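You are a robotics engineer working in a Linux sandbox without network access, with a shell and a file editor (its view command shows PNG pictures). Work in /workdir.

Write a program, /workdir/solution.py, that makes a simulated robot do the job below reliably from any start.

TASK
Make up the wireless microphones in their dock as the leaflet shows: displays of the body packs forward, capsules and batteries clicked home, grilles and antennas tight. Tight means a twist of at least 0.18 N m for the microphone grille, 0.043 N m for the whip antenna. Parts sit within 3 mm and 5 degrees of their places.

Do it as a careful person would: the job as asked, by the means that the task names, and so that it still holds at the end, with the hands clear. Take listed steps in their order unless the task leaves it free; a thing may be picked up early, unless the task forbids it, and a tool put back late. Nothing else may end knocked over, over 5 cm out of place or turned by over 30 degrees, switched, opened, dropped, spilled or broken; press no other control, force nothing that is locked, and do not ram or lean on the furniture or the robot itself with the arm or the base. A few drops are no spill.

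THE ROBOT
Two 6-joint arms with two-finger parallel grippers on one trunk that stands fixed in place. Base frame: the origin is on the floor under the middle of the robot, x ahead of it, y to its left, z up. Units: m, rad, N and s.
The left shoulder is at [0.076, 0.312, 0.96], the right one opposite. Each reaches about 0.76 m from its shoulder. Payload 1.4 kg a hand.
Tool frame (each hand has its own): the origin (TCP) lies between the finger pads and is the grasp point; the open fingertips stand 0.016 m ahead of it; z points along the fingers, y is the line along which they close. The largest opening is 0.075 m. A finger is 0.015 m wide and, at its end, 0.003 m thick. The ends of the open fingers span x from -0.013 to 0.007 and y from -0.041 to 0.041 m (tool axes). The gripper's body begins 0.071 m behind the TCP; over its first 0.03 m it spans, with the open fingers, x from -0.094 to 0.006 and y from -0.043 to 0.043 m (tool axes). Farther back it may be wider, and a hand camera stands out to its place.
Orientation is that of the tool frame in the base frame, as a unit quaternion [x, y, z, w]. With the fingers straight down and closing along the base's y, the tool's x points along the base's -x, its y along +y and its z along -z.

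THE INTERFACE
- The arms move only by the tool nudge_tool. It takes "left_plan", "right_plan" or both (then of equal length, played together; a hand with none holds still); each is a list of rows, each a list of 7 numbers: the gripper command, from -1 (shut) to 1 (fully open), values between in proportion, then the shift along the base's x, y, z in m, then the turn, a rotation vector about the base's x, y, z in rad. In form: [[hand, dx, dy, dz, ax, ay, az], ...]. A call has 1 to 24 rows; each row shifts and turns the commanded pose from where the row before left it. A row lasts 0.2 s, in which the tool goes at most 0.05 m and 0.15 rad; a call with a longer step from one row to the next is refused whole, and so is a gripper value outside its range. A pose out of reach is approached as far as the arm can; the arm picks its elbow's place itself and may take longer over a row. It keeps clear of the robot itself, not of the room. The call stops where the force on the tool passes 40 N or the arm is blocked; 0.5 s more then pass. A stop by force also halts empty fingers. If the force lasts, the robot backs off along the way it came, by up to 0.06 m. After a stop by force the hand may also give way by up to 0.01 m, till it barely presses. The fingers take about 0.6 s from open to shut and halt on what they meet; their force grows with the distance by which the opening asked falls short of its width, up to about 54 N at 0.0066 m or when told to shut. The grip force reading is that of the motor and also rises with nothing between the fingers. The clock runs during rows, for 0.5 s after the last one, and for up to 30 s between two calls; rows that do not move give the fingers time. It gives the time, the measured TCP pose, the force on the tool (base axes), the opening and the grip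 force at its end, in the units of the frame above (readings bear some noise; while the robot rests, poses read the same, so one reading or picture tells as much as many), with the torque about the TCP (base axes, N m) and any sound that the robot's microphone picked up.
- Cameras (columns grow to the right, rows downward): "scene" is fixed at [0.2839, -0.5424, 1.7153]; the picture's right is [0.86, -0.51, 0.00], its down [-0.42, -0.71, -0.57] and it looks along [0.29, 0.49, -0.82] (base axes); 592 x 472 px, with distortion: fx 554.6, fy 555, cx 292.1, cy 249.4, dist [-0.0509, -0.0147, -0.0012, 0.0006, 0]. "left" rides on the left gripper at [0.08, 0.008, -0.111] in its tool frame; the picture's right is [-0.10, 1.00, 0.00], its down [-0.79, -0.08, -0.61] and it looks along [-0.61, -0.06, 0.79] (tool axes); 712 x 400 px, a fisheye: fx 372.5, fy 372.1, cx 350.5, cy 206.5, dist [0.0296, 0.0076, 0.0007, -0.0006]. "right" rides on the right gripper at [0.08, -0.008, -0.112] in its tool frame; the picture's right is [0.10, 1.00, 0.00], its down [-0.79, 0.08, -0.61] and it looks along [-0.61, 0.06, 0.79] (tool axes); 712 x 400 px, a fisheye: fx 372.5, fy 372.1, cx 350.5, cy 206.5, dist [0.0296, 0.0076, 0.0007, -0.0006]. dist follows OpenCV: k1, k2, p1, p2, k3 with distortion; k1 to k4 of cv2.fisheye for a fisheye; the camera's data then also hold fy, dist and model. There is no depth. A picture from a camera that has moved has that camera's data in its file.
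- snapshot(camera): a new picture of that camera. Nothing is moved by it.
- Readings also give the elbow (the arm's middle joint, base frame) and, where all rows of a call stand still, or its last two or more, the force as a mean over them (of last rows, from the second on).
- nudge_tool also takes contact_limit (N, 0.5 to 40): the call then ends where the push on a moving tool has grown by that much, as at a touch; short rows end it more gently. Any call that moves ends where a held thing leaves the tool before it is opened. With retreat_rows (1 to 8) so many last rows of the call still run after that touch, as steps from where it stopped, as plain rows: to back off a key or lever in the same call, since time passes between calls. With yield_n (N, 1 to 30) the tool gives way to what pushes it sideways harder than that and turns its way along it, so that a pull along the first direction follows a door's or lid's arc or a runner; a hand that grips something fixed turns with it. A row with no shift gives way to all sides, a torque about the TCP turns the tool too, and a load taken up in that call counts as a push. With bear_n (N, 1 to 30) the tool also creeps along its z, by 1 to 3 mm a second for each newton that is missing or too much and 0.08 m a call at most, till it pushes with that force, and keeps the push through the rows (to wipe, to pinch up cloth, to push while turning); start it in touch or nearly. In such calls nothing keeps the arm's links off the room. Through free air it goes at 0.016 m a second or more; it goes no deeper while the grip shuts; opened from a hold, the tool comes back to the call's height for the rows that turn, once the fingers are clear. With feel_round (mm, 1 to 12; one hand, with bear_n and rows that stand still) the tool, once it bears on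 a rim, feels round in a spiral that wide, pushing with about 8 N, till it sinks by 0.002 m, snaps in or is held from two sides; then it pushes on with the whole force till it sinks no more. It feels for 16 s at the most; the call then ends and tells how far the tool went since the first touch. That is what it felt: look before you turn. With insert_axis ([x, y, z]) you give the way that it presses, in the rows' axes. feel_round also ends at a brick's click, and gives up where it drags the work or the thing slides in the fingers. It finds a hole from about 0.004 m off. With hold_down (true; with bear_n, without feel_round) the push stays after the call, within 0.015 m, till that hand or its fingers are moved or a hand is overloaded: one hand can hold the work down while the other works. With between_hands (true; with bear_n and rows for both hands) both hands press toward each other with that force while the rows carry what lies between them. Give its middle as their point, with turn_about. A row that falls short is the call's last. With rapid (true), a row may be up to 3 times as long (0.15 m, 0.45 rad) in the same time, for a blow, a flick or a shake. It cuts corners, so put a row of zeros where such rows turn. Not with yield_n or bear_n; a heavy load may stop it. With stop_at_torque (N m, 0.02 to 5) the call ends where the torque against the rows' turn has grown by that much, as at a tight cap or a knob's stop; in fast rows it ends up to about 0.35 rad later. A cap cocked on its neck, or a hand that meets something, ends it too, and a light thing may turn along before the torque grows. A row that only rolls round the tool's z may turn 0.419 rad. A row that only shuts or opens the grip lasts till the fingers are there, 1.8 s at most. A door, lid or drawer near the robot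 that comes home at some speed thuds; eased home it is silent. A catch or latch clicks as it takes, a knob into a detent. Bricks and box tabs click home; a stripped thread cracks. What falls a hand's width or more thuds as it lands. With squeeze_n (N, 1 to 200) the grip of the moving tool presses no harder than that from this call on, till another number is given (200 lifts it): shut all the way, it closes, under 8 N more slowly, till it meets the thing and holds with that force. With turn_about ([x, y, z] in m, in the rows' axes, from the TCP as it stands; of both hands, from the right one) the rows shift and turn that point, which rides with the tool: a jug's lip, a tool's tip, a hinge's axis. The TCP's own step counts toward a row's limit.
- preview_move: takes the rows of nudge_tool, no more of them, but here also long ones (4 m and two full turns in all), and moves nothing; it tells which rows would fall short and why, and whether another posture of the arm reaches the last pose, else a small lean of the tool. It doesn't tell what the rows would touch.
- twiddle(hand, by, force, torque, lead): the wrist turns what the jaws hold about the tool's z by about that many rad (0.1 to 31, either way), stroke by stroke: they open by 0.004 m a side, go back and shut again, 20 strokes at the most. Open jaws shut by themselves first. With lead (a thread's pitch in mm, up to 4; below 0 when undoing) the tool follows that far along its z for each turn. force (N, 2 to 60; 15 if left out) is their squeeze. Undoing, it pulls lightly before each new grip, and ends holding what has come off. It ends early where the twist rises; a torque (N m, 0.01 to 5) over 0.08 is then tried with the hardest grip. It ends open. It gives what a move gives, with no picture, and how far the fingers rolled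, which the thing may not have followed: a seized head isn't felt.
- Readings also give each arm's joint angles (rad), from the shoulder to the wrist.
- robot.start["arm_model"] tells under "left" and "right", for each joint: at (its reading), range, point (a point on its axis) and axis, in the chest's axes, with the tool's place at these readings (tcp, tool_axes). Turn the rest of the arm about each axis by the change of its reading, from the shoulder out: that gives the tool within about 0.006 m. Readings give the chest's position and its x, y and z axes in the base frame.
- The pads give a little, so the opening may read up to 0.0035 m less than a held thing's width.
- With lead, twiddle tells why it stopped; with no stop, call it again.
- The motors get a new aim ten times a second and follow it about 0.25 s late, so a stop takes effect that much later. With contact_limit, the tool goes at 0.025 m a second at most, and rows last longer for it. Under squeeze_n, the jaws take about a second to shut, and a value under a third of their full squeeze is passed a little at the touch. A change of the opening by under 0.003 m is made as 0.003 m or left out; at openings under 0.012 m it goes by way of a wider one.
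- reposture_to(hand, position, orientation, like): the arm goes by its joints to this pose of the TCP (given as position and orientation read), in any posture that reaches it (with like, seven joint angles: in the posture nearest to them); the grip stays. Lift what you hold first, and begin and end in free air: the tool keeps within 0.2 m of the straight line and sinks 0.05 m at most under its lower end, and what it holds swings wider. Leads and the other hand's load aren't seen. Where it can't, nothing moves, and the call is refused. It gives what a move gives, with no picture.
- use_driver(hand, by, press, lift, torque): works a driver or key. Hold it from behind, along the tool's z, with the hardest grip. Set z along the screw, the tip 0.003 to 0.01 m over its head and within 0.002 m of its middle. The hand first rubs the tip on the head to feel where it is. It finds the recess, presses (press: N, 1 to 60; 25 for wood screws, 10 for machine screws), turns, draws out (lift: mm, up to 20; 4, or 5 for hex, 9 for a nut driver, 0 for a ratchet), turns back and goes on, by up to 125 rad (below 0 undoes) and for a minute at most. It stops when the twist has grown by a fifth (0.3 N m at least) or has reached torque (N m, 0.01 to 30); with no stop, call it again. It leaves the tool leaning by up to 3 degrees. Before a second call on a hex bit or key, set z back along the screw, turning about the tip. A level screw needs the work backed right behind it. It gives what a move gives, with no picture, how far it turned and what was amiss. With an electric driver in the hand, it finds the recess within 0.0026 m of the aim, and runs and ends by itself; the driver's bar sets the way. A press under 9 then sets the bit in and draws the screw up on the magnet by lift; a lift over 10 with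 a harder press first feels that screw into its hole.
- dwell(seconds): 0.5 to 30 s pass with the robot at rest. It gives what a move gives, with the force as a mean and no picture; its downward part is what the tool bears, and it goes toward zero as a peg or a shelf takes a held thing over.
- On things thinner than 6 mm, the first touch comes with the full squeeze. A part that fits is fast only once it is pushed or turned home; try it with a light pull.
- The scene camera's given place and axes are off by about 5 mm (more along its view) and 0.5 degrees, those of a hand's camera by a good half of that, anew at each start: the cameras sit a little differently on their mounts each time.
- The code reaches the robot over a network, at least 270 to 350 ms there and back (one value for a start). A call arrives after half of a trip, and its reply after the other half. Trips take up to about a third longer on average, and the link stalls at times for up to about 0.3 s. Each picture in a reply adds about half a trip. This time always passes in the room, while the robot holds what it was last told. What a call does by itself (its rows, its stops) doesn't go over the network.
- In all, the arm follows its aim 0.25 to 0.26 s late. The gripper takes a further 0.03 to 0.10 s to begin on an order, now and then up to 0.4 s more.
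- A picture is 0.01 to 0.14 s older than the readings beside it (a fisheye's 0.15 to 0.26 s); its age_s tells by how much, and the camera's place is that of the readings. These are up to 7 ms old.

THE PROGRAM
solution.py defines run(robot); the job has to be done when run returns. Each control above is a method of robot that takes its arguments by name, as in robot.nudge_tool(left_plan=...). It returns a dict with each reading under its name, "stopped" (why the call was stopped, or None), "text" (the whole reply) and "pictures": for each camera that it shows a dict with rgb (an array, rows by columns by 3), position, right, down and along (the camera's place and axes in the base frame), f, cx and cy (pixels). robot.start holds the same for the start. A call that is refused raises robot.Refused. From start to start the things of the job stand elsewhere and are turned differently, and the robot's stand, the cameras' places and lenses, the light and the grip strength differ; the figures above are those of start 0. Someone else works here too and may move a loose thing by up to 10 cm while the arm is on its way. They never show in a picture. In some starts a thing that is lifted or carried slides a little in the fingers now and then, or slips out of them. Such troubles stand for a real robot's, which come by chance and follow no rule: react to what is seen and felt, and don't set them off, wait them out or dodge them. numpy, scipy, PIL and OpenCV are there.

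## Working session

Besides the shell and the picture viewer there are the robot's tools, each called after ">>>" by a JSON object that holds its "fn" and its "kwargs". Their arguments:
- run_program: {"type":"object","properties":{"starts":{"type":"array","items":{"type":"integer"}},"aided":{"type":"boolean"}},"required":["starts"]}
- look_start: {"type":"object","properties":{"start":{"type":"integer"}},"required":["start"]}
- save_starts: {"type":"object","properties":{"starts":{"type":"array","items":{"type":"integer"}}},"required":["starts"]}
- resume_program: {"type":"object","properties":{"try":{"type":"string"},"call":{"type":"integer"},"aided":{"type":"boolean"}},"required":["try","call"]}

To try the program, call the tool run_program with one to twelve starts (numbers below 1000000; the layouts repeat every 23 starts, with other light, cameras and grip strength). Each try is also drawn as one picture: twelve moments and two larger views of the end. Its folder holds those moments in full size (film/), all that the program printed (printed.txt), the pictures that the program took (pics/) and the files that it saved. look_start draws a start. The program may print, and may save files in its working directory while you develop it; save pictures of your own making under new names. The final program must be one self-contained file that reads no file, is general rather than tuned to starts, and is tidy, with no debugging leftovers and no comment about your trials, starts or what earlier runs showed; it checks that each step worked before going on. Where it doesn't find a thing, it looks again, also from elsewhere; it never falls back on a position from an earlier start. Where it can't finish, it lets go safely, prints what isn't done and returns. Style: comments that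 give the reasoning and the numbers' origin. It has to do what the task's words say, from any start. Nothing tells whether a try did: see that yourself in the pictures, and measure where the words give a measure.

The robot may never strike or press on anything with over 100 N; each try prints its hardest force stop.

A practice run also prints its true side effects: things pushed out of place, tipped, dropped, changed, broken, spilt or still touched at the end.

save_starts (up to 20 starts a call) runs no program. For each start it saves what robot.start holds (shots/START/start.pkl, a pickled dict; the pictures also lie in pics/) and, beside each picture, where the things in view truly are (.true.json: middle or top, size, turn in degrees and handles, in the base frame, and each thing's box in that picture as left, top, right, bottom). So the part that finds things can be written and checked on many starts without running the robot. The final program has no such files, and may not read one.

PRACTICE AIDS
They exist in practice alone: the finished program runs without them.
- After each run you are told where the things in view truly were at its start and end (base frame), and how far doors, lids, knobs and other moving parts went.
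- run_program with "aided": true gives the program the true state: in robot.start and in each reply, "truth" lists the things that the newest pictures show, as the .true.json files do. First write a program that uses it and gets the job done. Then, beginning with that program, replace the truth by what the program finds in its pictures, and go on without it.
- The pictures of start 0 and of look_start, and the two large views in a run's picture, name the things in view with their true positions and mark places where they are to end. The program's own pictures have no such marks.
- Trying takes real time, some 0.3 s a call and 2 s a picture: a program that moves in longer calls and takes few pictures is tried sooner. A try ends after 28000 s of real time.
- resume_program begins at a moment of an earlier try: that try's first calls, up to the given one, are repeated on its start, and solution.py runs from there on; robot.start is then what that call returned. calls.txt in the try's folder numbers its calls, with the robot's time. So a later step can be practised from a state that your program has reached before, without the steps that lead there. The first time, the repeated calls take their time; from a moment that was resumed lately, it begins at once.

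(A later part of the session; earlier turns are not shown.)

```bash
cd /workdir && ls runs | grep 057
cat dev/tr.sh; cat runs/057_start161/printed.txt | head -20; cat runs/057_start165/printed.txt | head -30
```

```text
057_start161
057_start162
057_start163
057_start164
057_start165
057_start166
057_start167
057_start168
057_start169
057_start170
057_start171
057_start172
#!/bin/sh
# troubles of a run
for d in /workdir/runs/$1*; do echo "${d##*start}: $(grep -v '^   \|^  legs\|^==\|^CHECK\|^  drag [a-z ]* [0-9]* 0' $d/dbg.txt | cut -c1-100 | sed 's/is not where it was thought to be/NW/' | uniq -c | sed 's/^ *1 //; s/^ *//' | tr '\n' ';')"; done
t=2962 calls=1676 looks=245 undone=['CH3 black pack', 'CH3 antenna', 'CH3 battery']
t=4336 calls=2795 looks=527 undone=['CH1 capsule', 'CH1 grille', 'CH3 black pack', 'CH3 antenna', 'CH3 battery']
```

```bash
cd /workdir && dev/tr.sh 057 2>&1 | cut -c1-200 | head -150
```

```text
161: CH1 handle: the left arm was stopped: stopped in row 4 (left hand): the held thing left the tool; th;the handle slipped out of the left hand;CH1 capsule: the left arm was stopped: stopped in row 
162: CH1 handle: the left arm was stopped: it fell short;CH2 grille: a pose is out of reach of the right arm;2 CH4 beige pack: the beige pack NW;CH4 beige pack: the left arm was stopped: stopped in ro
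163: drag left tilt 40 roll -24 [71. 18. 24.] [-18.1  67.6   0. ] dock(590 60 765 y-90 t0);drag left tilt 40 roll -20 [153.7  18.   24. ] [10.4 38.6  0. ] dock(569 149 765 y-95 t0);drag right tilt 62 
164: relocate beige pack [] 2.1 right 20.0 10 0;CH4 antenna: the antenna has turned in the hand;
165: CH1 handle: the handle NW;8 CH1 capsule: the CH1 capsule did not click;drag left tilt 20 roll -4 [34. 37. 24.] [-25.9 -96.6   0. ] dock(562 292 765 y9 t0);8 CH3 black pack: the dock NW;8 CH1 caps
166: CH1 grille: the grille NW;
167: CH2 capsule: the left arm would come too near the robot itself;CH2 capsule: a pose is out of reach of the right arm;2 CH4 battery: the battery lies otherwise than planned for;
168: CH2 grille: the grille NW;drag left tilt 40 roll -19 [71.  2. 24.] [-40.   0.   0.] dock(626 -38 765 y86 t0);CH3 battery: the fingers did not get round the battery;
169: CH2 grille: a pose is out of reach of the left arm;CH3 battery: the battery NW;
170: CH1 handle: the handle lies otherwise than planned for;3 CH1 grille: the grille NW;CH3 battery: the battery NW;
171: relocate beige pack [] 2.2 right 20.0 10 0;
172: CH4 beige pack: the right arm was stopped: stopped in row 10 (right hand): the held thing left the t;the beige pack slipped out of the right hand;
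```

```bash
cd /workdir && dev/tr.sh 057_start161; echo; dev/tr.sh 057_start162; echo; dev/tr.sh 057_start163; echo;  dev/tr.sh 057_start165; cat dev/seg.sh
```

```text
161: CH1 handle: the left arm was stopped: stopped in row 4 (left hand): the held thing left the tool; th;the handle slipped out of the left hand;CH1 capsule: the left arm was stopped: stopped in row 11 (left hand): the held thing left the tool; ;the capsule slipped out of the left hand;CH2 capsule: the capsule NW;relocate beige pack [] 2.0 left 50.0 10 0;CH3 black pack: the right arm was stopped: stopped in row 5 (right hand): the held thing left the to;the black pack slipped out of the right hand;drag right tilt 45 roll 60 [  5.2   3.1 107. ] [-77.3  20.7   0. ] black (631 -460 756 y-101 t90);drag right tilt 30 roll -83 [  6.3   2.9 100.9] [-80.   0.   0.] black (596 -451 756 y-100 t90);drag right tilt 15 roll -52 [-43.2   2.9  71.3] [-40.  -69.3   0. ] black (510 -448 756 y-106 t90);3 CH3 black pack: no grasp brings it to its place;CH4 antenna: the antenna NW;3 CH3 black pack: no grasp brings it to its place;not done: CH3 black pack;not done: CH3 antenna;not done: CH3 battery;

162: CH1 handle: the left arm was stopped: it fell short;CH2 grille: a pose is out of reach of the right arm;2 CH4 beige pack: the beige pack NW;CH4 beige pack: the left arm was stopped: stopped in row 5 (left hand): the held thing left the tool;the beige pack slipped out of the left hand;2 CH4 beige pack: the beige pack NW;CH4 beige pack: the left arm was stopped: stopped in row 3 (left hand): the held thing left the tool;the beige pack slipped out of the left hand;

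163: drag left tilt 40 roll -24 [71. 18. 24.] [-18.1  67.6   0. ] dock(590 60 765 y-90 t0);drag left tilt 40 roll -20 [153.7  18.   24. ] [10.4 38.6  0. ] dock(569 149 765 y-95 t0);drag right tilt 62 roll 102 [-14.4  -4.3  16.8] [-77.3 -20.7   0. ] red ri(718 11 748 y158 t0);drag right tilt 56 roll -70 [-2.6 35.3 22.4] [-69.3 -40.    0. ] red ri(687 4 759 y117 t90);CH1 red ring: the red ring NW;relocate black pack [] 2.0 right 29.999999999999996 8 0;CH1 grille: the grille is gone from its place;

165: CH1 handle: the handle NW;8 CH1 capsule: the CH1 capsule did not click;drag left tilt 20 roll -4 [34. 37. 24.] [-25.9 -96.6   0. ] dock(562 292 765 y9 t0);8 CH3 black pack: the dock NW;8 CH1 capsule: the CH1 capsule did not click;8 CH3 black pack: the dock NW;not done: CH1 capsule;not done: CH1 grille;not done: CH3 black pack;not done: CH3 antenna;not done: CH3 battery;
#!/bin/sh
# dev/seg.sh RUN 'pattern' before after [nth] : squeezed log lines round a match
f=$(ls -d /workdir/runs/$1*/dbg.txt | tail -1); n=$(grep -n -- "$2" $f | sed -n "${5:-1}p" | cut -d: -f1)
sed -n "$((n-$3)),$((n+$4))p" $f | sed -E 's/ +/ /g; s/\[ /[/g; s/ [0-9.]+s / /' | cut -c1-${W:-150}
```

```bash
cd /workdir && cat src/i_job.py src/h_making_way.py
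```

```text
# ----------------------------------------------------------------------------
# The job
# ----------------------------------------------------------------------------
TURN = 2 * np.pi
THREAD = 3 * TURN
# The squeezes for running a part down and for tightening it, and the twist that has to be read: what the task
# asks for, and as much again as such a reading is unsure.
SCREWS = {GRILLE: (10, FULL_SQUEEZE, 0.18 + 0.08), ANTENNA: (6, 30, 0.043 + 0.04)}
ATTEMPTS = 8
PATIENCE = 9000  # seconds after which no new attempt is begun; the job takes about a third of that


class Job(Mover):
    def __init__(self, robot):
        super().__init__(World(robot))
        world = self.world
        self.dock = Seat(world, 'the', DOCK, None)
        channels = ('CH1', 'CH2', 'CH3', 'CH4')
        # The seats in the leaflet's order. Their places are measured from parts that sit home.
        handles = [Seat(world, name, HANDLE, self.dock, (*xy, 10)) for name, xy in zip(channels, SOCKETS)]
        packs = [Seat(world, name, shape, self.dock, (x, y + 0.5, 10))
                 for name, shape, (x, y) in zip(channels[2:], (BLACK_PACK, BEIGE_PACK), POCKETS)]

        def pair(shapes, below, at):
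            return [Seat(world, seat.name[:3], shape, seat, at) for shape, seat in zip(shapes, below)]

        self.seats = ([self.dock] + handles + pair(RINGS, handles, (0, 0, 135))
                      + pair([CAPSULE] * 2, handles, (0, 0, 155.5)) + pair([GRILLE] * 2, handles, (0, 0, 147))
                      + packs + pair([ANTENNA] * 2, packs, (22, 0, 82.5)) + pair([BATTERY] * 2, packs, (-9, 0, 33.6)))
        self.missing = set()  # what a whole search has not found

    def loose(self, seat):
        return [thing for thing in self.world.all(seat.shape) if thing.seat is None]

    def outlook(self, seats):
        """The cost of the hardest of these seats if they are filled in turn, with no loose part in the way."""
        world, worst = self.world, 0
        spare = [t for t in world.things if t.seat is None and t.shape in FITS]
        with world.supposing(dict.fromkeys(spare)):
            for seat in seats:
                thing = next((t for t in spare if t.shape is seat.shape and t.seat is None), None)
                if thing and seat.below.part and not seat.part and worst < NO:
                    worst = max(worst, next((cost for goal in seat.stations(thing) if (cost := goal.check().cost.min()) < NO), NO))
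                    thing.seat, thing.parent = seat, seat.base
                    thing.move_to(seat.at(0))
                    world.things.append(thing)
        return worst

    def bring_within_reach(self, seat):
        """Slide the dock a little if this seat is out of the hands' reach. It is drawn by an empty pocket, so
        before a pack goes in, all later seats are thought of too."""
        later = self.seats[self.seats.index(seat):]
        for seats in ([later] if seat.shape in (BLACK_PACK, BEIGE_PACK) else []) + [[seat]]:
            if self.outlook(seats) < NO:
                return
            self.clear_hands(put_down=True)
            if self.drag(self.dock.part, partial(self.outlook, seats), DOCK_PULLS):
                break
        if self.outlook([seat]) == NO:
            raise NoWay('no hand reaches its place')

    def take_up(self, seat):
        """Get a loose part into a hand that can seat it. Gives that arm and the part's spin on the seat."""
        for _ in range(6):
            loose = sorted(self.loose(seat), key=lambda t: np.linalg.norm(t.middle - seat.at(0)[:3, 3]))
            if not loose:
                raise Trouble('it is nowhere to be seen')
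            self.bring_within_reach(seat)
            if taken := self.fetch(loose, seat):
                return taken
            if not self.make_way(loose, seat):
                break
        raise NoWay('no grasp brings it to its place')

    def mount(self, seat):
        """Bring a loose part to its seat and leave it there. A capsule is clicked home while still held."""
        arm, spin = self.take_up(seat)
        arm.heard, thing, height = '', arm.load, seat.fit.landing
        try:
            self.insert(arm, seat, spin)
        except Trouble:
            # A part that is stuck in its seat, or has slipped into it, is best left there and looked at.
            aside, above, _ = seat.miss(thing)
            if arm.load and aside < 7 * MM and above < max(seat.fit.entry + (0.015 if self.slipped(arm) else -0.008), seat.fit.release):
                self.relax(arm)
                self.leave_in(arm, seat, spin, height)
            raise
        if seat.shape is CAPSULE:
            seat.clicked = self.clicked(arm) or self.press(arm, self.tool_for(arm, seat.at(height) @ spin), thing.local[:3, 3], height)
            height = 0
        elif seat.shape is ANTENNA:
            self.park(arm.partner)
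            spins = spin @ rot_z(-np.arange(5, 31, 5) * DEG)
            arm.follow(arm.joints(self.tool_for(arm, seat.at(height - MM) @ spins)), speed=0.6, free=False)
            spin = spins[-1]
        self.leave_in(arm, seat, spin, height)

    def screw(self, seat):
        """Run a part down its thread lightly, then turn it hard till the twist that it needs has been read three times.

        Its pocket holds a pack, but a handle spins freely in its socket. Leant on at the grille, it binds there
        with ten times the force. The hand leans along the dock and bears down, so that this neither tips nor slides.
        """
        light, firm, wanted = SCREWS[seat.shape]
        along = self.dock.part.T[:3, 0] * (seat.shape is GRILLE)
        strokes = Strokes(self, seat.part, along)
        while seat.turned + 2 * (strokes.high - strokes.low) < 0.85 * THREAD:
            strokes.stroke(light, gauged=False)
        friction = np.clip(np.mean([strokes.stroke(light) for _ in range(2)]), 0.04, 0.1)
        tight, start = 0, seat.turned
        while tight < 3 and seat.turned < start + 2.5 * TURN:
            newtons = 7 if seat.turned < 1.25 * THREAD else 9
            force = newtons * (along - 1.15 * UP) if along.any() else None
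            tight += np.sum(strokes.stroke(firm, force=force) - friction > wanted) * (seat.turned > THREAD)
        strokes.leave()
        seat.take_to_be(0, 1)
        seat.base.jolt(2.5)
        self.confirm(strokes.arm, seat.part)
        if tight < 3:
            raise Trouble('the %s did not come tight' % seat.name)

    def complete(self, seat):
        if seat is self.dock:
            if not self.world.all(DOCK):
                raise Trouble('it is nowhere to be seen')
            self.world.all(DOCK)[0].seat = seat
            return
        if seat.below.part is None and seat.below is not self.dock:
            self.complete(seat.below)
        self.clear_up(seat.base.root)
        self.clear_up(seat.base)
        if seat.part:
            self.inspect(seat.part)  # the last attempt may have knocked it off
        else:
            seat.clicked, seat.turned = False, 0.0
            self.mount(seat)
        if seat.shape in PRESSES:
            seat.clicked = seat.clicked or self.press_with_fingertips(seat)
            if not seat.clicked:
                raise Trouble('the %s did not click' % seat.name)
        elif seat.shape in SCREWS:
            self.screw(seat)
        elif not seat.sits():
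            # No click or twist vouches for this part, and one view may mislead.
            self.inspect(seat.part)
            if not seat.sits():
                seat.part.seat = None
                raise Trouble('the %s does not sit in its place' % seat.name)
        print('   result', np.array(seat.miss(seat.part)) / [MM, MM, DEG], vs_truth(self.world, seat.part))  # DEV

    def clear_hands(self, put_down=False):
        """After trouble: let go of what is only gripped, lift what is held, and bring both arms home."""
        world = self.world
        for turn, arm in product(range(4), world.arms):
            try:
                if arm.grip == -1 and not arm.load:
                    arm.open_to(arm.width + RELEASE_GAP + 1.5 * MM)
                if turn < 1 + bool(arm.load):
                    continue
                if arm.load and (put_down or not arm.parked):
                    self.check_load(arm)
                    if world.room(arm, arm.q[None], arm.width, loaded=True)[0] < 3 * MM:
                        T = arm.T
                        self.creep(arm, lambda height, T=T: shift(0, 0, height) @ T, 0.04, 3)
                    if put_down:
                        self.set_aside(arm)
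                self.park(arm)
            except Trouble as trouble:
                print(trouble)

    def attend_to(self, seat):
        """Make a few attempts at a seat. What has gone astray might stand in the way, so it is sought first."""
        world = self.world
        for arm in world.arms:
            arm.reserve = 0
        attempts = ATTEMPTS
        while attempts > 0 and world.arms[0].time < PATIENCE:
            print('== %s  t=%.0f' % (seat.name, self.world.robot.t))  # DEV
            try:
                if set(world.lost) - self.missing or not (seat.part or self.loose(seat)):
                    self.take_stock()
                    self.missing = set(world.lost)
                self.complete(seat)
                seat.done = True
                checkpoint(self.world.robot, self)  # DEV
                return
            except Trouble as trouble:
                print('%s: %s' % (seat.name, trouble))
                attempts -= 3 if isinstance(trouble, NoWay) else 1
                self.clear_hands(put_down=attempts % 3 == 0)  # now and then a new grasp is tried
                world.look()
        self.clear_hands(put_down=True)

    def ready_for(self, seat):
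        """Nothing goes over a part that isn't in place yet."""
        earlier = self.seats[:self.seats.index(seat)]
        return all(other.done for other in earlier if other is seat.below or (seat.shape is GRILLE and other.below is seat.below))

    def review(self):
        """Look once more at each part that shows. What is gone from its place has to be done again."""
        for seat in self.seats[1:]:
            try:
                if seat.done and seat.part and seat.shape in (GRILLE, ANTENNA, BATTERY):
                    self.inspect(seat.part)
            except Trouble as trouble:
                print(trouble)
            seat.done = seat.done and seat.part is not None

    def work(self):
        for _ in range(2):
            for seat in self.seats:
                if not seat.done and self.ready_for(seat):
                    self.attend_to(seat)
            self.review()
            if all(seat.done for seat in self.seats):
                break
        self.clear_hands(put_down=True)
        for seat in self.seats:
            if not seat.done:
                print('not done:', seat.name)


# ----------------------------------------------------------------------------
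# Making way, where no grasp brings a part to its seat
# ----------------------------------------------------------------------------
FINGERTIP = np.array([1.5, 0, 16.5]) * MM
HOLLOWS = {DOCK: [brick((x - 33.5, x + 33.5), (y - 12.5, y + 16.4), (10, 99), HOLE) for x, y in POCKETS],
           **dict.fromkeys(RINGS, [tube(13.5, -99, 99, HOLE)])}
PART_PULLS, DOCK_PULLS = (0.08, 0.14, 0.2, 0.26), (0.04, 0.07, 0.1, 0.14)
SQUARE = [{}, {'gap': RELEASE_GAP}]
SKEWED = [{'gap': 26 * MM, 'skews': np.array([-30, -15, 15, 30]) * DEG}]  # more askew, the jaws squeeze a part out
# The walls beside and behind the dock's pockets: their middles (x, y), the way that they run, and their thickness.
WALLS = ((71, 10, 90, 15), (153.7, 10, 90, 16.5), (30, 37, 0, 25.5), (112, 37, 0, 25.5))
# A way to take hold of a thing for sliding it: `hitch` is the point of the thing that follows the hand, if that
# moves at an angle to the fingers that is within `angles`.
Hold = namedtuple('Hold', 'cost arm tool width hitch angles')


def trailed(thing, hitch, pull):
    """How a thing moves when a point of it is pulled along. The dock's far end follows that point as a trailer does."""
    move, tail = np.eye(4), place(thing.T, (-0.14, 0, 0))
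    for k in range(8):
        at = hitch + pull * k / 8
        lever = (at - place(move, tail)) * [1, 1, 0]
        turn = np.cross(lever, pull / 8)[2] / (lever @ lever) * (thing.shape is DOCK)
        move = shift(at + pull / 8) @ rot_z(turn) @ shift(-at) @ move
    return move


def pinches(dock):
    """Sets of (tool poses, costs, width, hitch, angles) in which the jaws stand astride a wall of the dock."""
    tilt, turn, aside, depth = (a.ravel() for a in np.meshgrid(
        np.r_[-60:61:10] * DEG, [0, np.pi], np.r_[-16, -8:9:4, 16] * MM, np.r_[13, 17, 22] * MM))
    for x, y, way, thickness in WALLS:
        wall = dock.T @ shift(x * MM, y * MM, DOCK_TOP * MM) @ rot_z(way * DEG)
        tools = wall @ rot_z(turn) @ shift(aside, 0, -depth) @ leaning(0, tilt) @ shift(-FINGERTIP)
        yield tools, 20 * np.abs(aside) - 100 * depth, thickness * MM, wall[:3, 3], (0, 180)


def hooks(thing, arm):
    """Likewise for the shut fingertips behind a thing or on its top, which draw it toward the wrist.

    From inside a ring they can only push it: drawn by its near rim, it rears up. Rolled on its side, the hand
    keeps its camera off the table and so reaches farther than for a grasp.
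    """
    hitch = np.r_[thing.middle[:2], place(thing.T, thing.shape.skin)[:, 2].max()]
    behind = (np.r_[15 if thing.shape in RINGS else -9:70:6], np.r_[-5, 4, 6, 9, 15], (160, 180))
    for beyonds, depths, angles in [behind] + [(np.r_[0, 7], np.r_[4, 6, 9], (0, 65))] * (thing.shape in RINGS):
        tilt, roll, beyond, depth = (a.ravel() for a in np.meshgrid(
            np.r_[0:50:15, 50:74:3] * DEG, np.r_[-90, -60, 0, 60, 90] * DEG, beyonds * MM, depths * MM))
        for heading in np.arctan2(*(hitch - BASE[arm.side])[1::-1]) + np.arange(-60, 61, 20) * DEG:
            tools = shift(hitch) @ rot_z(heading) @ shift(beyond, 0, -depth) @ leaning(0, tilt) @ rot_z(roll) @ shift(-FINGERTIP)
            yield tools, tilt + 20 * np.abs(beyond) - 200 * depth, 0.0, hitch, angles


class Mover(Fitter):
    def relocate(self, thing, spots, distance, kinds=SQUARE + SKEWED):
        """Put a loose thing down so far from these spots, by one of these kinds of grasp. Gives whether it could be."""
        world = self.world
        places = [T for T in world.places(thing) if np.linalg.norm((T[:3, 3] - spots)[:, :2], axis=1).min() > distance]
        stops = [Station(world, thing, shift(0, 0, 5 * MM) @ T, toll=toll_for(thing, T)) for T in places]
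        for options in kinds * bool(stops):
            start = Station(world, thing, thing.T, **options).check()
            while (cost := start.best() + start.grasps.cost + [stop.best() for stop in stops]).min() < NO:
                s, a, g = np.unravel_index(cost.argmin(), cost.shape)
                if stops[s].checked:
                    print('  relocate', thing.name, list(options), '%.1f' % cost.min(), world.arms[a].side, TILTS[g % len(TILTS)] / DEG, g // len(TILTS), start.cost[a, :, g].argmin())  # DEV
                    self.pick(world.arms[a], thing, start, g)
                    self.set_aside(world.arms[a], places)
                    return True
                stops[s].check()
        return False

    def move_blocker(self, thing, seat, shapes):
        """Put aside one of the fewest parts of these shapes that keep a thing from its seat. Gives whether there was one."""
        def works_without(parts):
            with self.world.supposing(dict.fromkeys(parts)):
                return self.plan(thing, seat)

        def distance(part):
            return np.linalg.norm(part.middle - spots, axis=1).min()

        spots = np.array([thing.middle, seat.at(0)[:3, 3]])
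        parts = [t for t in self.world.things if t.loose and t.shape in shapes and t is not thing and distance(t) < 0.3]
        if not works_without(parts):
            return False
        for part in sorted(parts, key=distance, reverse=True):
            if len(parts) > 1 and works_without(set(parts) - {part}):
                parts.remove(part)
        return any(self.clear_up(part) or self.relocate(part, spots, 0.22) for part in parts)

    def holds(self, thing):
        """The ways to take hold of a thing for sliding it, the best first."""
        world, found = self.world, []

        def room(arm, q, opening):
            points, thick = world.skin(arm, arm.frames(q), opening)
            points = place(inverse(thing.T), points)
            own = np.max([thing.shape.distance(points)] + [-hollow.distance(points) for hollow in HOLLOWS.get(thing.shape, [])], 0)
            others = world.room(arm, q, opening, instead={thing: None}, low=True, partner=(arm.partner.home, WIDEST))
            return np.minimum((own - thick).min(1), others)

        for arm in world.arms:
            for tools, cost, width, hitch, angles in pinches(thing) if thing.shape is DOCK else hooks(thing, arm):
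                q = arm.joints(tools)
                cost = cost + strain(q)
                usable = np.nonzero(cost < NO)[0]
                if len(usable):
                    cost[usable[room(arm, q[usable], width and width + RELEASE_GAP) < (width and MM)]] = NO
                if cost.min() < NO:
                    found.append(Hold(cost.min(), arm, tools[cost.argmin()], width, tuple(hitch), angles))
        return sorted(found, key=lambda hold: hold.cost)

    def plan_drag(self, thing, outlook, lengths):
        """The best (outlook, hold, pull) among the shortest pulls that make `outlook()` finite."""
        world, holds = self.world, self.holds(thing)
        others = [(t.shape, t.T) for t in world.things if t.root is not thing]
        table = CELLS[world.bare][:, :2]

        def suits(hold, pull, moves):
            if not hold.angles[0] <= angle_between(pull, hold.tool[:3, 2] * [1, 1, 0]) / DEG <= hold.angles[1]:
                return False
            for move in moves[::2]:
                q = hold.arm.joints(shift(0, 0, np.array([0, 0.04])) @ move @ hold.tool)
                with world.supposing({thing: move @ thing.T}):
                    if strain(q).max() == NO or world.room(hold.arm, q, hold.width, instead={thing: None}, low=True,
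                                                           partner=(hold.arm.partner.home, WIDEST)).min() < 0:
                        return False
            return True

        for length in lengths:
            plans = []
            for angle, hitch in product(np.arange(0, 360, 15) * DEG, dict.fromkeys(hold.hitch for hold in holds)):
                pull = length * rot_z(angle)[:3, 0]
                moves = np.array([trailed(thing, hitch, share * pull) for share in np.linspace(0, 1, 9)])
                room = nearest(place(moves @ thing.T, thing.shape.skin), np.zeros(len(thing.shape.skin)), others)
                if room.min() < min(room[0] - MM, 0.008) or not inside(table, place(moves[-1], thing.middle)[:2], 0.05):
                    continue
                if hold := next((hold for hold in holds if hold.hitch == hitch and suits(hold, pull, moves)), None):
                    with world.supposing({thing: moves[-1] @ thing.T}):
                        plans.append((outlook(), hold, pull))
            best = min(plans, key=lambda plan: plan[0], default=(NO, None, None))
            holds and print('  drag', thing.name, len(holds), length, np.array([plan[0] for plan in plans]))  # DEV
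            if best[0] < NO:
                break
        return best

    def draw(self, thing, hold, pull):
        """Draw a thing along, in short steps. The soft arm would lag behind, so what each step misses by is made up for by a force.

        The dock's feet cling to the table harder than the wrist can pull, so the end that is held is raised a little.
        On a small part, the fingertips bear down.
        """
        def tool(distance, rise):
            return shift(0, 0, rise) @ trailed(thing, hold.hitch, distance * along) @ hold.tool

        def bear(T, forces):
            arm.follow([arm.joints(T)] * len(forces), speed=0.25, free=False, push=[(f, place(T, FINGERTIP)) for f in forces])
            return place(T, FINGERTIP) - place(arm.T, FINGERTIP)

        arm, along, done, stalls = hold.arm, unit(pull), 0.0, 0
        force, most, rise = (3 * UP, 16, 10 * MM) if hold.width else (-1.2 * UP, 3, 0)
        try:
            for _ in range(70):
                if joint_room(arm.joints(tool(done + 8 * MM, np.array([0, rise])))).min() < 0:
                    break
                miss = bear(tool(done + 8 * MM, rise), [force]) * [1, 1, bool(rise)]
                print('   draw %.0f' % (done * 1e3), force, miss * 1e3, arm.force, gap(arm.T, arm.tool(arm.goal))[3:] * 1e3)  # DEV
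                done += 8 * MM - miss @ along
                stalls += np.linalg.norm(force) > 0.99 * most and miss @ along > 6 * MM
                # Slack, and the give of the links, take up a centimetre or two.
                if done > np.linalg.norm(pull) + 0.015 or stalls > 3 or arm.width < hold.width - 5 * MM:
                    break
                give = arm.give_at(place(arm.T, FINGERTIP)) + MM * np.eye(3)
                force = force + 0.6 * (np.linalg.solve(give, miss) if rise else miss / (along @ give @ along))
                force *= min(most / np.linalg.norm(force), 1)
            done -= (force @ along + 2) * MM
            bear(tool(done, 0), [share * force for share in (0.6, 0.3, 0)])
        finally:
            thing.move_to(trailed(thing, hold.hitch, done * along) @ thing.T)
            thing.grain, thing.fell = np.inf, True
            thing.shake(10)
            arm.allow_for_strain()

    def drag(self, thing, outlook, lengths):
        """Slide a thing over the table to where `outlook()` is least. Gives whether there was a way to."""
        cost, hold, pull = self.plan_drag(thing, outlook, lengths)
        if cost == NO:
            return False
        arm, planned = hold.arm, thing.T
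        print('  drag', arm.side, 'tilt %.0f' % (np.arccos(-hold.tool[2, 2]) / DEG), 'roll %.0f' % (arm.joints(hold.tool)[5] / DEG), place(inverse(thing.T) @ hold.tool, FINGERTIP) * 1e3, pull * 1e3, tr(self.world, thing))  # DEV
        self.park(arm.partner)
        arm.open_to(hold.width and hold.width + RELEASE_GAP)
        self.travel(arm, arm.joints(shift(0, 0, 0.04) @ hold.tool))
        for lift in (0.03, 0.024) if hold.width else (0.02, 0.012):
            self.expect(arm, thing)
            since = thing.T @ inverse(planned) if hold.width else shift(thing.middle - place(planned, thing.shape.centre))
            arm.go(shift(0, 0, lift) @ since @ hold.tool, within=1.5 * MM, point=FINGERTIP)
        arm.follow(arm.line(since @ hold.tool), speed=0.25, free=False)
        try:
            if hold.width:
                self.grip(arm, thing, hold.width, FULL_SQUEEZE, 5 * MM)
            self.draw(thing, hold._replace(tool=since @ hold.tool, hitch=place(since, hold.hitch)), pull)
        finally:
            if hold.width:
                arm.open_to(hold.width + RELEASE_GAP)
            self.withdraw(arm, shift(0, 0, 0.04) @ arm.T)
        arm.open_to(0.05)
        print('   thought', thing.middle * 1e3)  # DEV
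        self.clear_up(thing)
        print('   now', thing.middle * 1e3, tr(self.world, thing))  # DEV
        return True

    def make_way(self, things, seat):
        """Move a part that stands in the way, else one of the things itself, else the dock. Gives whether anything was done."""
        world, dock = self.world, seat.base.root

        def grasp_cost(thing):
            return min(Station(world, thing, thing.T, **options).check().cost.min() + toll
                       for options, toll in ((SQUARE[0], 0), (SKEWED[0], 2)))

        def drag_cost(thing):
            cost = grasp_cost(thing)
            return cost if cost < NO else 5 + self.plan_drag(thing, partial(grasp_cost, thing), PART_PULLS[:2])[0]

        def dock_is_in_the_way(thing):
            with world.supposing({t: None for t in world.things if t.root is dock}):
                return drag_cost(thing) < NO

        # An antenna is hard to take up from the table, so it leaves its holder only as the last resort.
        remedies = (lambda thing: self.move_blocker(thing, seat, set(GRASPS) - {ANTENNA}),
                    lambda thing: self.relocate(thing, thing.middle[None], 0.1, SQUARE),
                    lambda thing: self.drag(thing, partial(grasp_cost, thing), PART_PULLS),
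                    lambda thing: self.relocate(thing, thing.middle[None], 0.1, SKEWED),
                    lambda thing: dock_is_in_the_way(thing) and self.drag(dock, partial(drag_cost, thing), DOCK_PULLS),
                    lambda thing: self.move_blocker(thing, seat, GRASPS))
        return any(remedy(thing) for remedy in remedies for thing in things if thing.loose)
```

```bash
cd /workdir && cat src/f_plan.py
```

```text
# ----------------------------------------------------------------------------
# Choosing grasps. A part goes to its seat in one grasp if some grasp fits both
# where it lies and where it belongs; else it is put down on the way, turned or
# nearer the other arm, and taken anew.
# ----------------------------------------------------------------------------
# Right by the robot's shelf the hand has to lean backward, and 37 degrees is as far as the table lets it.
TILTS = np.r_[-165:0:15, 0:30:10, 30:80:5, 80:130:10, 135:181:15, -127, -53, -37, 127] * DEG
APPROACH_GAP, RELEASE_GAP = 16 * MM, 8 * MM  # opening beyond the part's width
BACK_OFF = 60 * MM
NO = np.inf


class Grasps:
    """Tool poses in a part's frame, each with the width of the part there and a cost."""

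    def __init__(self, rows):
        self.T, self.width, self.cost = (np.array(column) for column in zip(*rows))


def family(azimuths, width, heights, contacts, turn=UPRIGHT):
    """Grasps, in degrees and mm, whose jaws close square to the part's length while the tool tilts from it by any of TILTS.

    A height is (how far up the part, cost); a contact is (x, z, cost), the spot on the pads that takes it.
    A `turn` of the whole family makes the jaws close on the part's ends instead.
    """
    return [(shift(0, 0, height * MM) @ turn @ leaning(azimuth * DEG, tilt) @ shift(-x * MM, 0, -z * MM), width * MM, dear + shallow)
            for azimuth in azimuths for height, dear in heights for x, z, shallow in contacts for tilt in TILTS]


def grasps_of(*families):
    return Grasps([row for arguments in families for row in family(*arguments)])


DEEP, SHALLOW, TIP, VERY_TIP = (0, 2, 0.0), (1.5, 8, 0.3), (2, 11.5, 0.7), (2.5, 13.3, 1.2)
PACK_GRASPS = grasps_of(((90, 270), 64, ((62, 0.3), (72, 0.5)), (DEEP, SHALLOW)),
                        ((0, 180), 32, ((58, 0.0), (70, 0.1)), (DEEP,)))
RING_GRASPS = grasps_of(((0,), 35, ((6.5, 0), (8, 0.3), (9.5, 0.8)), (TIP,)))
GRASPS = {
    HANDLE: grasps_of(((0,), 33, ((75, 0.1), (95, 0.0), (115, 0.3)), (DEEP, SHALLOW))),
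    RED_RING: RING_GRASPS, BLUE_RING: RING_GRASPS,
    CAPSULE: grasps_of(((0,), 20, ((15, 0), (18, 0.3), (21, 1.0)), (DEEP, SHALLOW, TIP)),
                       ((0, 180), 26, ((13, 0.5),), (TIP,), rot_z(np.pi / 2) @ rot_x(np.pi / 2))),
    GRILLE: grasps_of(((0,), 47, ((31, 0),), (DEEP, SHALLOW))),
    BLACK_PACK: PACK_GRASPS, BEIGE_PACK: PACK_GRASPS,
    ANTENNA: grasps_of(((0,), 12.8, ((22, 0), (28, 0.2)), (DEEP, SHALLOW, TIP, VERY_TIP))),
    BATTERY: grasps_of(((90, 270), 36, ((31, 0), (52, 0)), (SHALLOW, TIP, VERY_TIP)),
                       ((0, 180), 14, ((52, 0),), (SHALLOW,)),
                       ((0, 180), 61.6, ((30.8, 0.5),), (TIP, VERY_TIP, (4, 15, 2.0)), rot_x(np.pi / 2))),
}

# Shut fingers press with the front edge of their tips; these poses hover 4 mm over a part's top.
FINGER_EDGE, PRESS_HOVER = np.array([6.5, 0, 16.5]) * MM, 4 * MM
PRESSES = {shape: grasps_of((azimuths, 0, (((shape.size[2] + PRESS_HOVER) / MM, 0),), ((*FINGER_EDGE[::2] / MM, 0),)))
           for shape, azimuths in ((CAPSULE, (0,)), (BATTERY, range(0, 180, 15)))}


def alike(shape, T):
    """The poses that can't be told from T, as far as jaws that close level can use them."""
    if shape is BATTERY:
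        return T @ rot_z(np.array([0, np.pi]))
    if shape not in ROUND:
        return T[None]
    if abs(T[2, 2]) > 0.9:
        return T @ rot_z(np.arange(0, 360, 10) * DEG)
    poses = T @ rot_z(np.arctan2(T[2, 1], T[2, 0]) + np.array([0, np.pi]))
    return np.concatenate([poses, poses @ upside_down(shape)]) if shape in RINGS else poses


def strain(q):
    """The cost of a posture: joints near their ends, an elbow nearly straight, a wrist bent far sideways."""
    room = joint_room(q)
    cost = 2.5 * np.exp(-np.maximum(room, 0) / 0.12) + 0.8 * np.exp(-np.maximum(q[..., 2] - ELBOW_BEND, 0) / 0.3)
    return np.where((room > 0.05) & (q[..., 2] > ELBOW_BEND + 0.12), cost + 0.35 * q[..., 4] ** 2, NO)


def toll_for(thing, T):
    """The cost of putting a thing down in a pose. A battery that stands on its end tips easily."""
    return 1.2 + 2.5 * (thing.shape is BATTERY and T[2, 2] > 0.9)


def hardest_push(side, q, point):
    """The robot calls its arm blocked when a wrist joint gives way by 0.45 rad, which takes 4.5 N m."""
    return 4.2 / np.maximum(np.abs(levers(side, q, point)[..., 3:]).max(-1), 0.01)


class Station:
    """A pose of a part with the cost of each arm, equivalent pose and grasp there.

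    Reach is cheap to reckon and done at once; room is looked at only when a plan wants the station.
    The hand has to be able to back off, to `lift` the part and to open by `gap`; with `swing`, to turn
    it clockwise by so many steps of 10 degrees; with `pushing`, it should be able to bear down hard.
    `skews` are the angles, seen from above, by which the jaws may be out of square with the part.
    """

    def __init__(self, world, thing, T, lift=0.03, gap=APPROACH_GAP, grasps=None, toll=0.0, swing=0, pushing=False, skews=(0,)):
        self.world, self.thing, self.T, self.lift, self.gap, self.swing = world, thing, T, lift, gap, swing
        self.grasps, self.checked, self.skewed = grasps or GRASPS[thing.shape], False, any(skews)
        middle, poses = shift(place(T, thing.shape.centre)), alike(thing.shape, T)
        self.poses = np.concatenate([middle @ rot_z(skew) @ inverse(middle) @ poses for skew in skews[:len(skews) if len(poses) < 5 else 1]])
        self.opening = np.minimum(self.grasps.width + gap, WIDEST)
        tools = self.poses[:, None] @ self.grasps.T
        # The jaws have to close level and come from above or from the side.
        usable = (np.abs(tools[..., 2, 1]) < 0.3) & (tools[..., 2, 2] < 0.2)
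        self.cost = np.full((2,) + usable.shape, NO)

        def reach_cost(arm, tools):
            q = arm.joints(self.stops(tools))
            weak = np.maximum(28 - hardest_push(arm.side, q[0], FINGER_EDGE), 0) if pushing else 0
            return strain(q).max(0) + toll + 0.3 * weak

        for arm, cost in zip(world.arms, self.cost):
            cost[usable] = in_batches(partial(reach_cost, arm), 1000, tools[usable])

    def stops(self, tools):
        """These tool poses as they are, backed off, lifted, and half backed off."""
        return np.array([tools, tools @ shift(0, 0, -BACK_OFF), shift(0, 0, self.lift) @ tools, tools @ shift(0, 0, -BACK_OFF / 2)])

    def room(self, arm, stop, v, g):
        return self.world.room(arm, arm.joints(self.stops(self.poses[v] @ self.grasps.T[g])[stop]), self.opening[g], low=True,
                               instead={self.thing: None if stop == 2 else self.T}, partner=(arm.partner.home, WIDEST))

    def check(self):
        if self.checked:
            return self
        for arm, cost in zip(self.world.arms, self.cost):
            for stop, weight in enumerate((3, 2, 1, 0)):
                room = in_batches(partial(self.room, arm, stop), 200, *np.nonzero(cost < NO))
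                cost[cost < NO] += np.where(room > 0.5 * MM, weight * np.exp(-np.abs(room) / (3.5 * MM)), NO)
        self.cost = np.max([np.roll(self.cost, steps, 1) for steps in range(self.swing + 1)], 0)
        self.checked = True
        return self

    def best(self):
        return self.cost.min(1)

    def pose_for(self, a, g):
        return self.poses[self.cost[a, :, g].argmin()]


def plan_legs(start, goal, stops, tolls):
    """The cheapest chain of (arm index, grasp index, from, to) between two stations, or None. `tolls` add to each arm's grasps."""
    start.check()
    goal.check()
    grasp_cost = start.grasps.cost + tolls
    while True:
        via = np.array([stop.best() for stop in stops]).reshape((len(stops),) + start.best().shape)
        # holding[n][arm, grasp]: the cost of having the part in that grasp after putting it down n times
        holding, came = [start.best() + grasp_cost], []
        for _ in range(3 if stops else 0):
            arriving = (holding[-1] + via).reshape(len(stops), -1)
            leaving = arriving.min(1)[:, None, None] + via + grasp_cost
            came.append((leaving.argmin(0), arriving.argmin(1)))
            holding.append(leaving.min(0))
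        totals = np.array(holding) + goal.best()
        if not np.isfinite(totals.min()):
            return None
        n, a, g = np.unravel_index(totals.argmin(), totals.shape)
        legs, to = [], goal
        for stop_for, grasp_for in reversed(came[:n]):
            s = stop_for[a, g]
            legs.insert(0, (a, g, stops[s], to))
            to, (a, g) = stops[s], np.unravel_index(grasp_for[s], via.shape[1:])
        legs.insert(0, (a, g, start, to))
        unchecked = [leg[3] for leg in legs if not leg[3].checked]
        if not unchecked:
            return legs
        for stop in unchecked:
            stop.check()


# Screwing. Straight down, the hands reach hardly any seat, so a hand takes the part from the side and
# swings round it, stroke by stroke.
SWING_STEP = 5 * DEG
SWING_GAP = 12 * MM
TURNING = {GRILLE: GRASPS[GRILLE], ANTENNA: grasps_of(((0,), 12.8, ((22, 0),), (DEEP, SHALLOW)))}


def widest_swing(world, arm, thing, leant):
    """The best (cost, grasp, lowest heading, highest heading, heading to come and go by). Wide swings need few strokes.

    The hand has to be able to go along when the part gives way by `leant`.
    """
    grasps = TURNING[thing.shape]
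    tools = thing.T @ rot_z(np.arange(0, 2 * np.pi - 1e-6, SWING_STEP))[:, None] @ grasps.T
    q = arm.joints(np.array([tools, tools @ shift(0, 0, -BACK_OFF)]))
    cost = np.where((tools[..., 2, 2] < 0.2) & (tools[..., 2, 0] < 0.1), strain(q) + grasps.cost, NO)
    cost[0, joint_room(arm.joints(leant @ tools)) < 0.03] = NO
    room = in_batches(lambda q: world.room(arm, q, grasps.width[0] + SWING_GAP, partner=(arm.partner.home, WIDEST)), 200, q[cost < NO])
    cost[cost < NO] += np.where(room > 2.5 * MM, 2 * np.exp(-np.abs(room) / (5 * MM)), NO)
    at, away = cost
    best, worst, entry = (NO,), at, away
    for steps in range(1, 21):
        worst, entry = np.maximum(worst, np.roll(at, -steps, 0)), np.minimum(entry, np.roll(away, -steps, 0))
        total = worst + 0.3 * entry + 30 / steps
        k, g = np.unravel_index(total.argmin(), total.shape)
        if steps >= 5 and total[k, g] < best[0]:
            door = np.roll(away[:, g], -k)[:steps + 1].argmin()
            best = (total[k, g], g, *((k + np.array([0, steps, door])) * SWING_STEP))
    return best
```

```bash
cd /workdir && W=170 dev/seg.sh 057_start161 'relocate beige' 3 120 | grep -v '^ draw' | head -110
```

```text
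CHECKPOINT 1020
== CH3 black pack t=1729
 look 147 [1023] right 
 relocate beige pack [] 2.0 left 50.0 10 0
 look 148 [1031] left poor:beige pack 135/0.56 
 look 149 [1035] left 
 look 150 [1040] left 
 look 151 [1043] left 
 creep 0.0 to go 21.8 [0.8 -1.2 0. -3.9 -9.2 -5.5] beige (501 1 806 y140 t2)
 creep 0.0 to go 15.4 [0.2 -0.2 0. -2. -1.7 -4. ] beige (500 2 800 y140 t2)
 creep 0.0 to go 6.8 [-0.2 1.3 0. -0.3 2.7 -2.6] beige (499 3 791 y140 t2)
 creep 0.0 to go 2.4 [0.9 -0.9 0. -7.3 -7.1 -5. ] beige (501 2 787 y140 t2)
 creep 0.0 to go 2.2 [0.9 -0.7 0. -8.1 -7.9 -3.2] beige (501 2 787 y140 t2)
 weight beige pack [0.8]
 look 152 [1053] left 
 legs [('right', 60, 10, 0.5, 2.1), ('right', 70, 1, 2.4, 2.0)]
 look 153 [1059] right 
 look 154 [1062] right 
 look 155 [1071] right 
 look 156 [1074] right 
 creep 0.0 to go 23.8 [-0.8 0.4 -0. 1.8 -3.4 1.9] black (502 -476 808 y-138 t2)
 creep 0.0 to go 15.8 [-1.5 -0.2 -0. 4.5 1.9 -1.7] black (502 -476 800 y-138 t2)
 creep 0.0 to go 8.6 [-1. 1. -0. 4.9 -2.8 -0.4] black (502 -476 793 y-138 t2)
 creep 0.0 to go 3.0 [-1.1 0.7 -0. 7.8 0.2 2.1] black (502 -476 787 y-138 t2)
 creep 0.0 to go 3.2 [-0.3 0. -0. 7.6 -3.1 3.2] black (503 -476 787 y-138 t1)
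 weight black pack [1.1]
 look 157 [1084] right 
 legs [('right', 70, 1, 1.2, 1.9)]
 look 158 [1090] right 
 look 159 [1094] right 
 look 160 [1100] right 
 [1102] stopped in row 5 (right hand): the held thing left the tool; the commanded pose is now the measured one
CH3 black pack: the right arm was stopped: stopped in row 5 (right hand): the held thing left the tool; the commanded pose is now the measured one
 weight black pack [0.7]
the black pack slipped out of the right hand
 look 161 [1106] scene +black pack
== CH3 black pack t=1862
 look 162 [1109] right 
 drag black pack 7 0.08 [0.9 0.9 0.9 1. ]
 drag right tilt 45 roll 60 [5.2 3.1 107. ] [-77.3 20.7 0. ] black (631 -460 756 y-101 t90)
 look 163 [1113] right 
 look 164 [1119] right 
 thought [586.3 -453.1 756. ]
 register 62 of 84, 1 of 1, doubt 19
 look 165 [1147] right 
 now [593.1 -455.2 756.1] black (596 -451 756 y-100 t90)
 drag black pack 7 0.08 [inf 0.9 0.9 0.9 1. 1. ]
 drag right tilt 30 roll -83 [6.3 2.9 100.9] [-80. 0. 0.] black (596 -451 756 y-100 t90)
 look 166 [1153] right 
 look 167 [1156] right 
 thought [498.6 -452.4 755.9]
 register 54 of 82, 1 of 1, doubt 19
 look 168 [1187] right ~black pack
 now [507.1 -452. 756.3] black (510 -448 756 y-106 t90)
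 drag black pack 7 0.08 [0.9]
 drag right tilt 15 roll -52 [-43.2 2.9 71.3] [-40. -69.3 0. ] black (510 -448 756 y-106 t90)
 look 169 [1191] right 
 look 170 [1193] right 
 thought [468.2 -536.5 756. ]
 register 40 of 85, 1 of 1, doubt 19
 register 40 of 85, 1 of 1, doubt 21
 register 40 of 85, 1 of 1, doubt 24
 align [24.5 16. 14.9] [-0. 0. 0. -0.1 -0. -0. ]
 look 171 [1216] right ~black pack
 now [452.3 -502.1 756. ] black (456 -497 756 y-156 t90)
 drag black pack 7 0.08 []
 drag black pack 7 0.14 []
 drag black pack 7 0.2 []
 drag black pack 7 0.26 []
CH3 black pack: no grasp brings it to its place
 look 172 [1219] scene 
== CH3 black pack t=2058
 drag black pack 7 0.08 []
 drag black pack 7 0.14 []
 drag black pack 7 0.2 []
```

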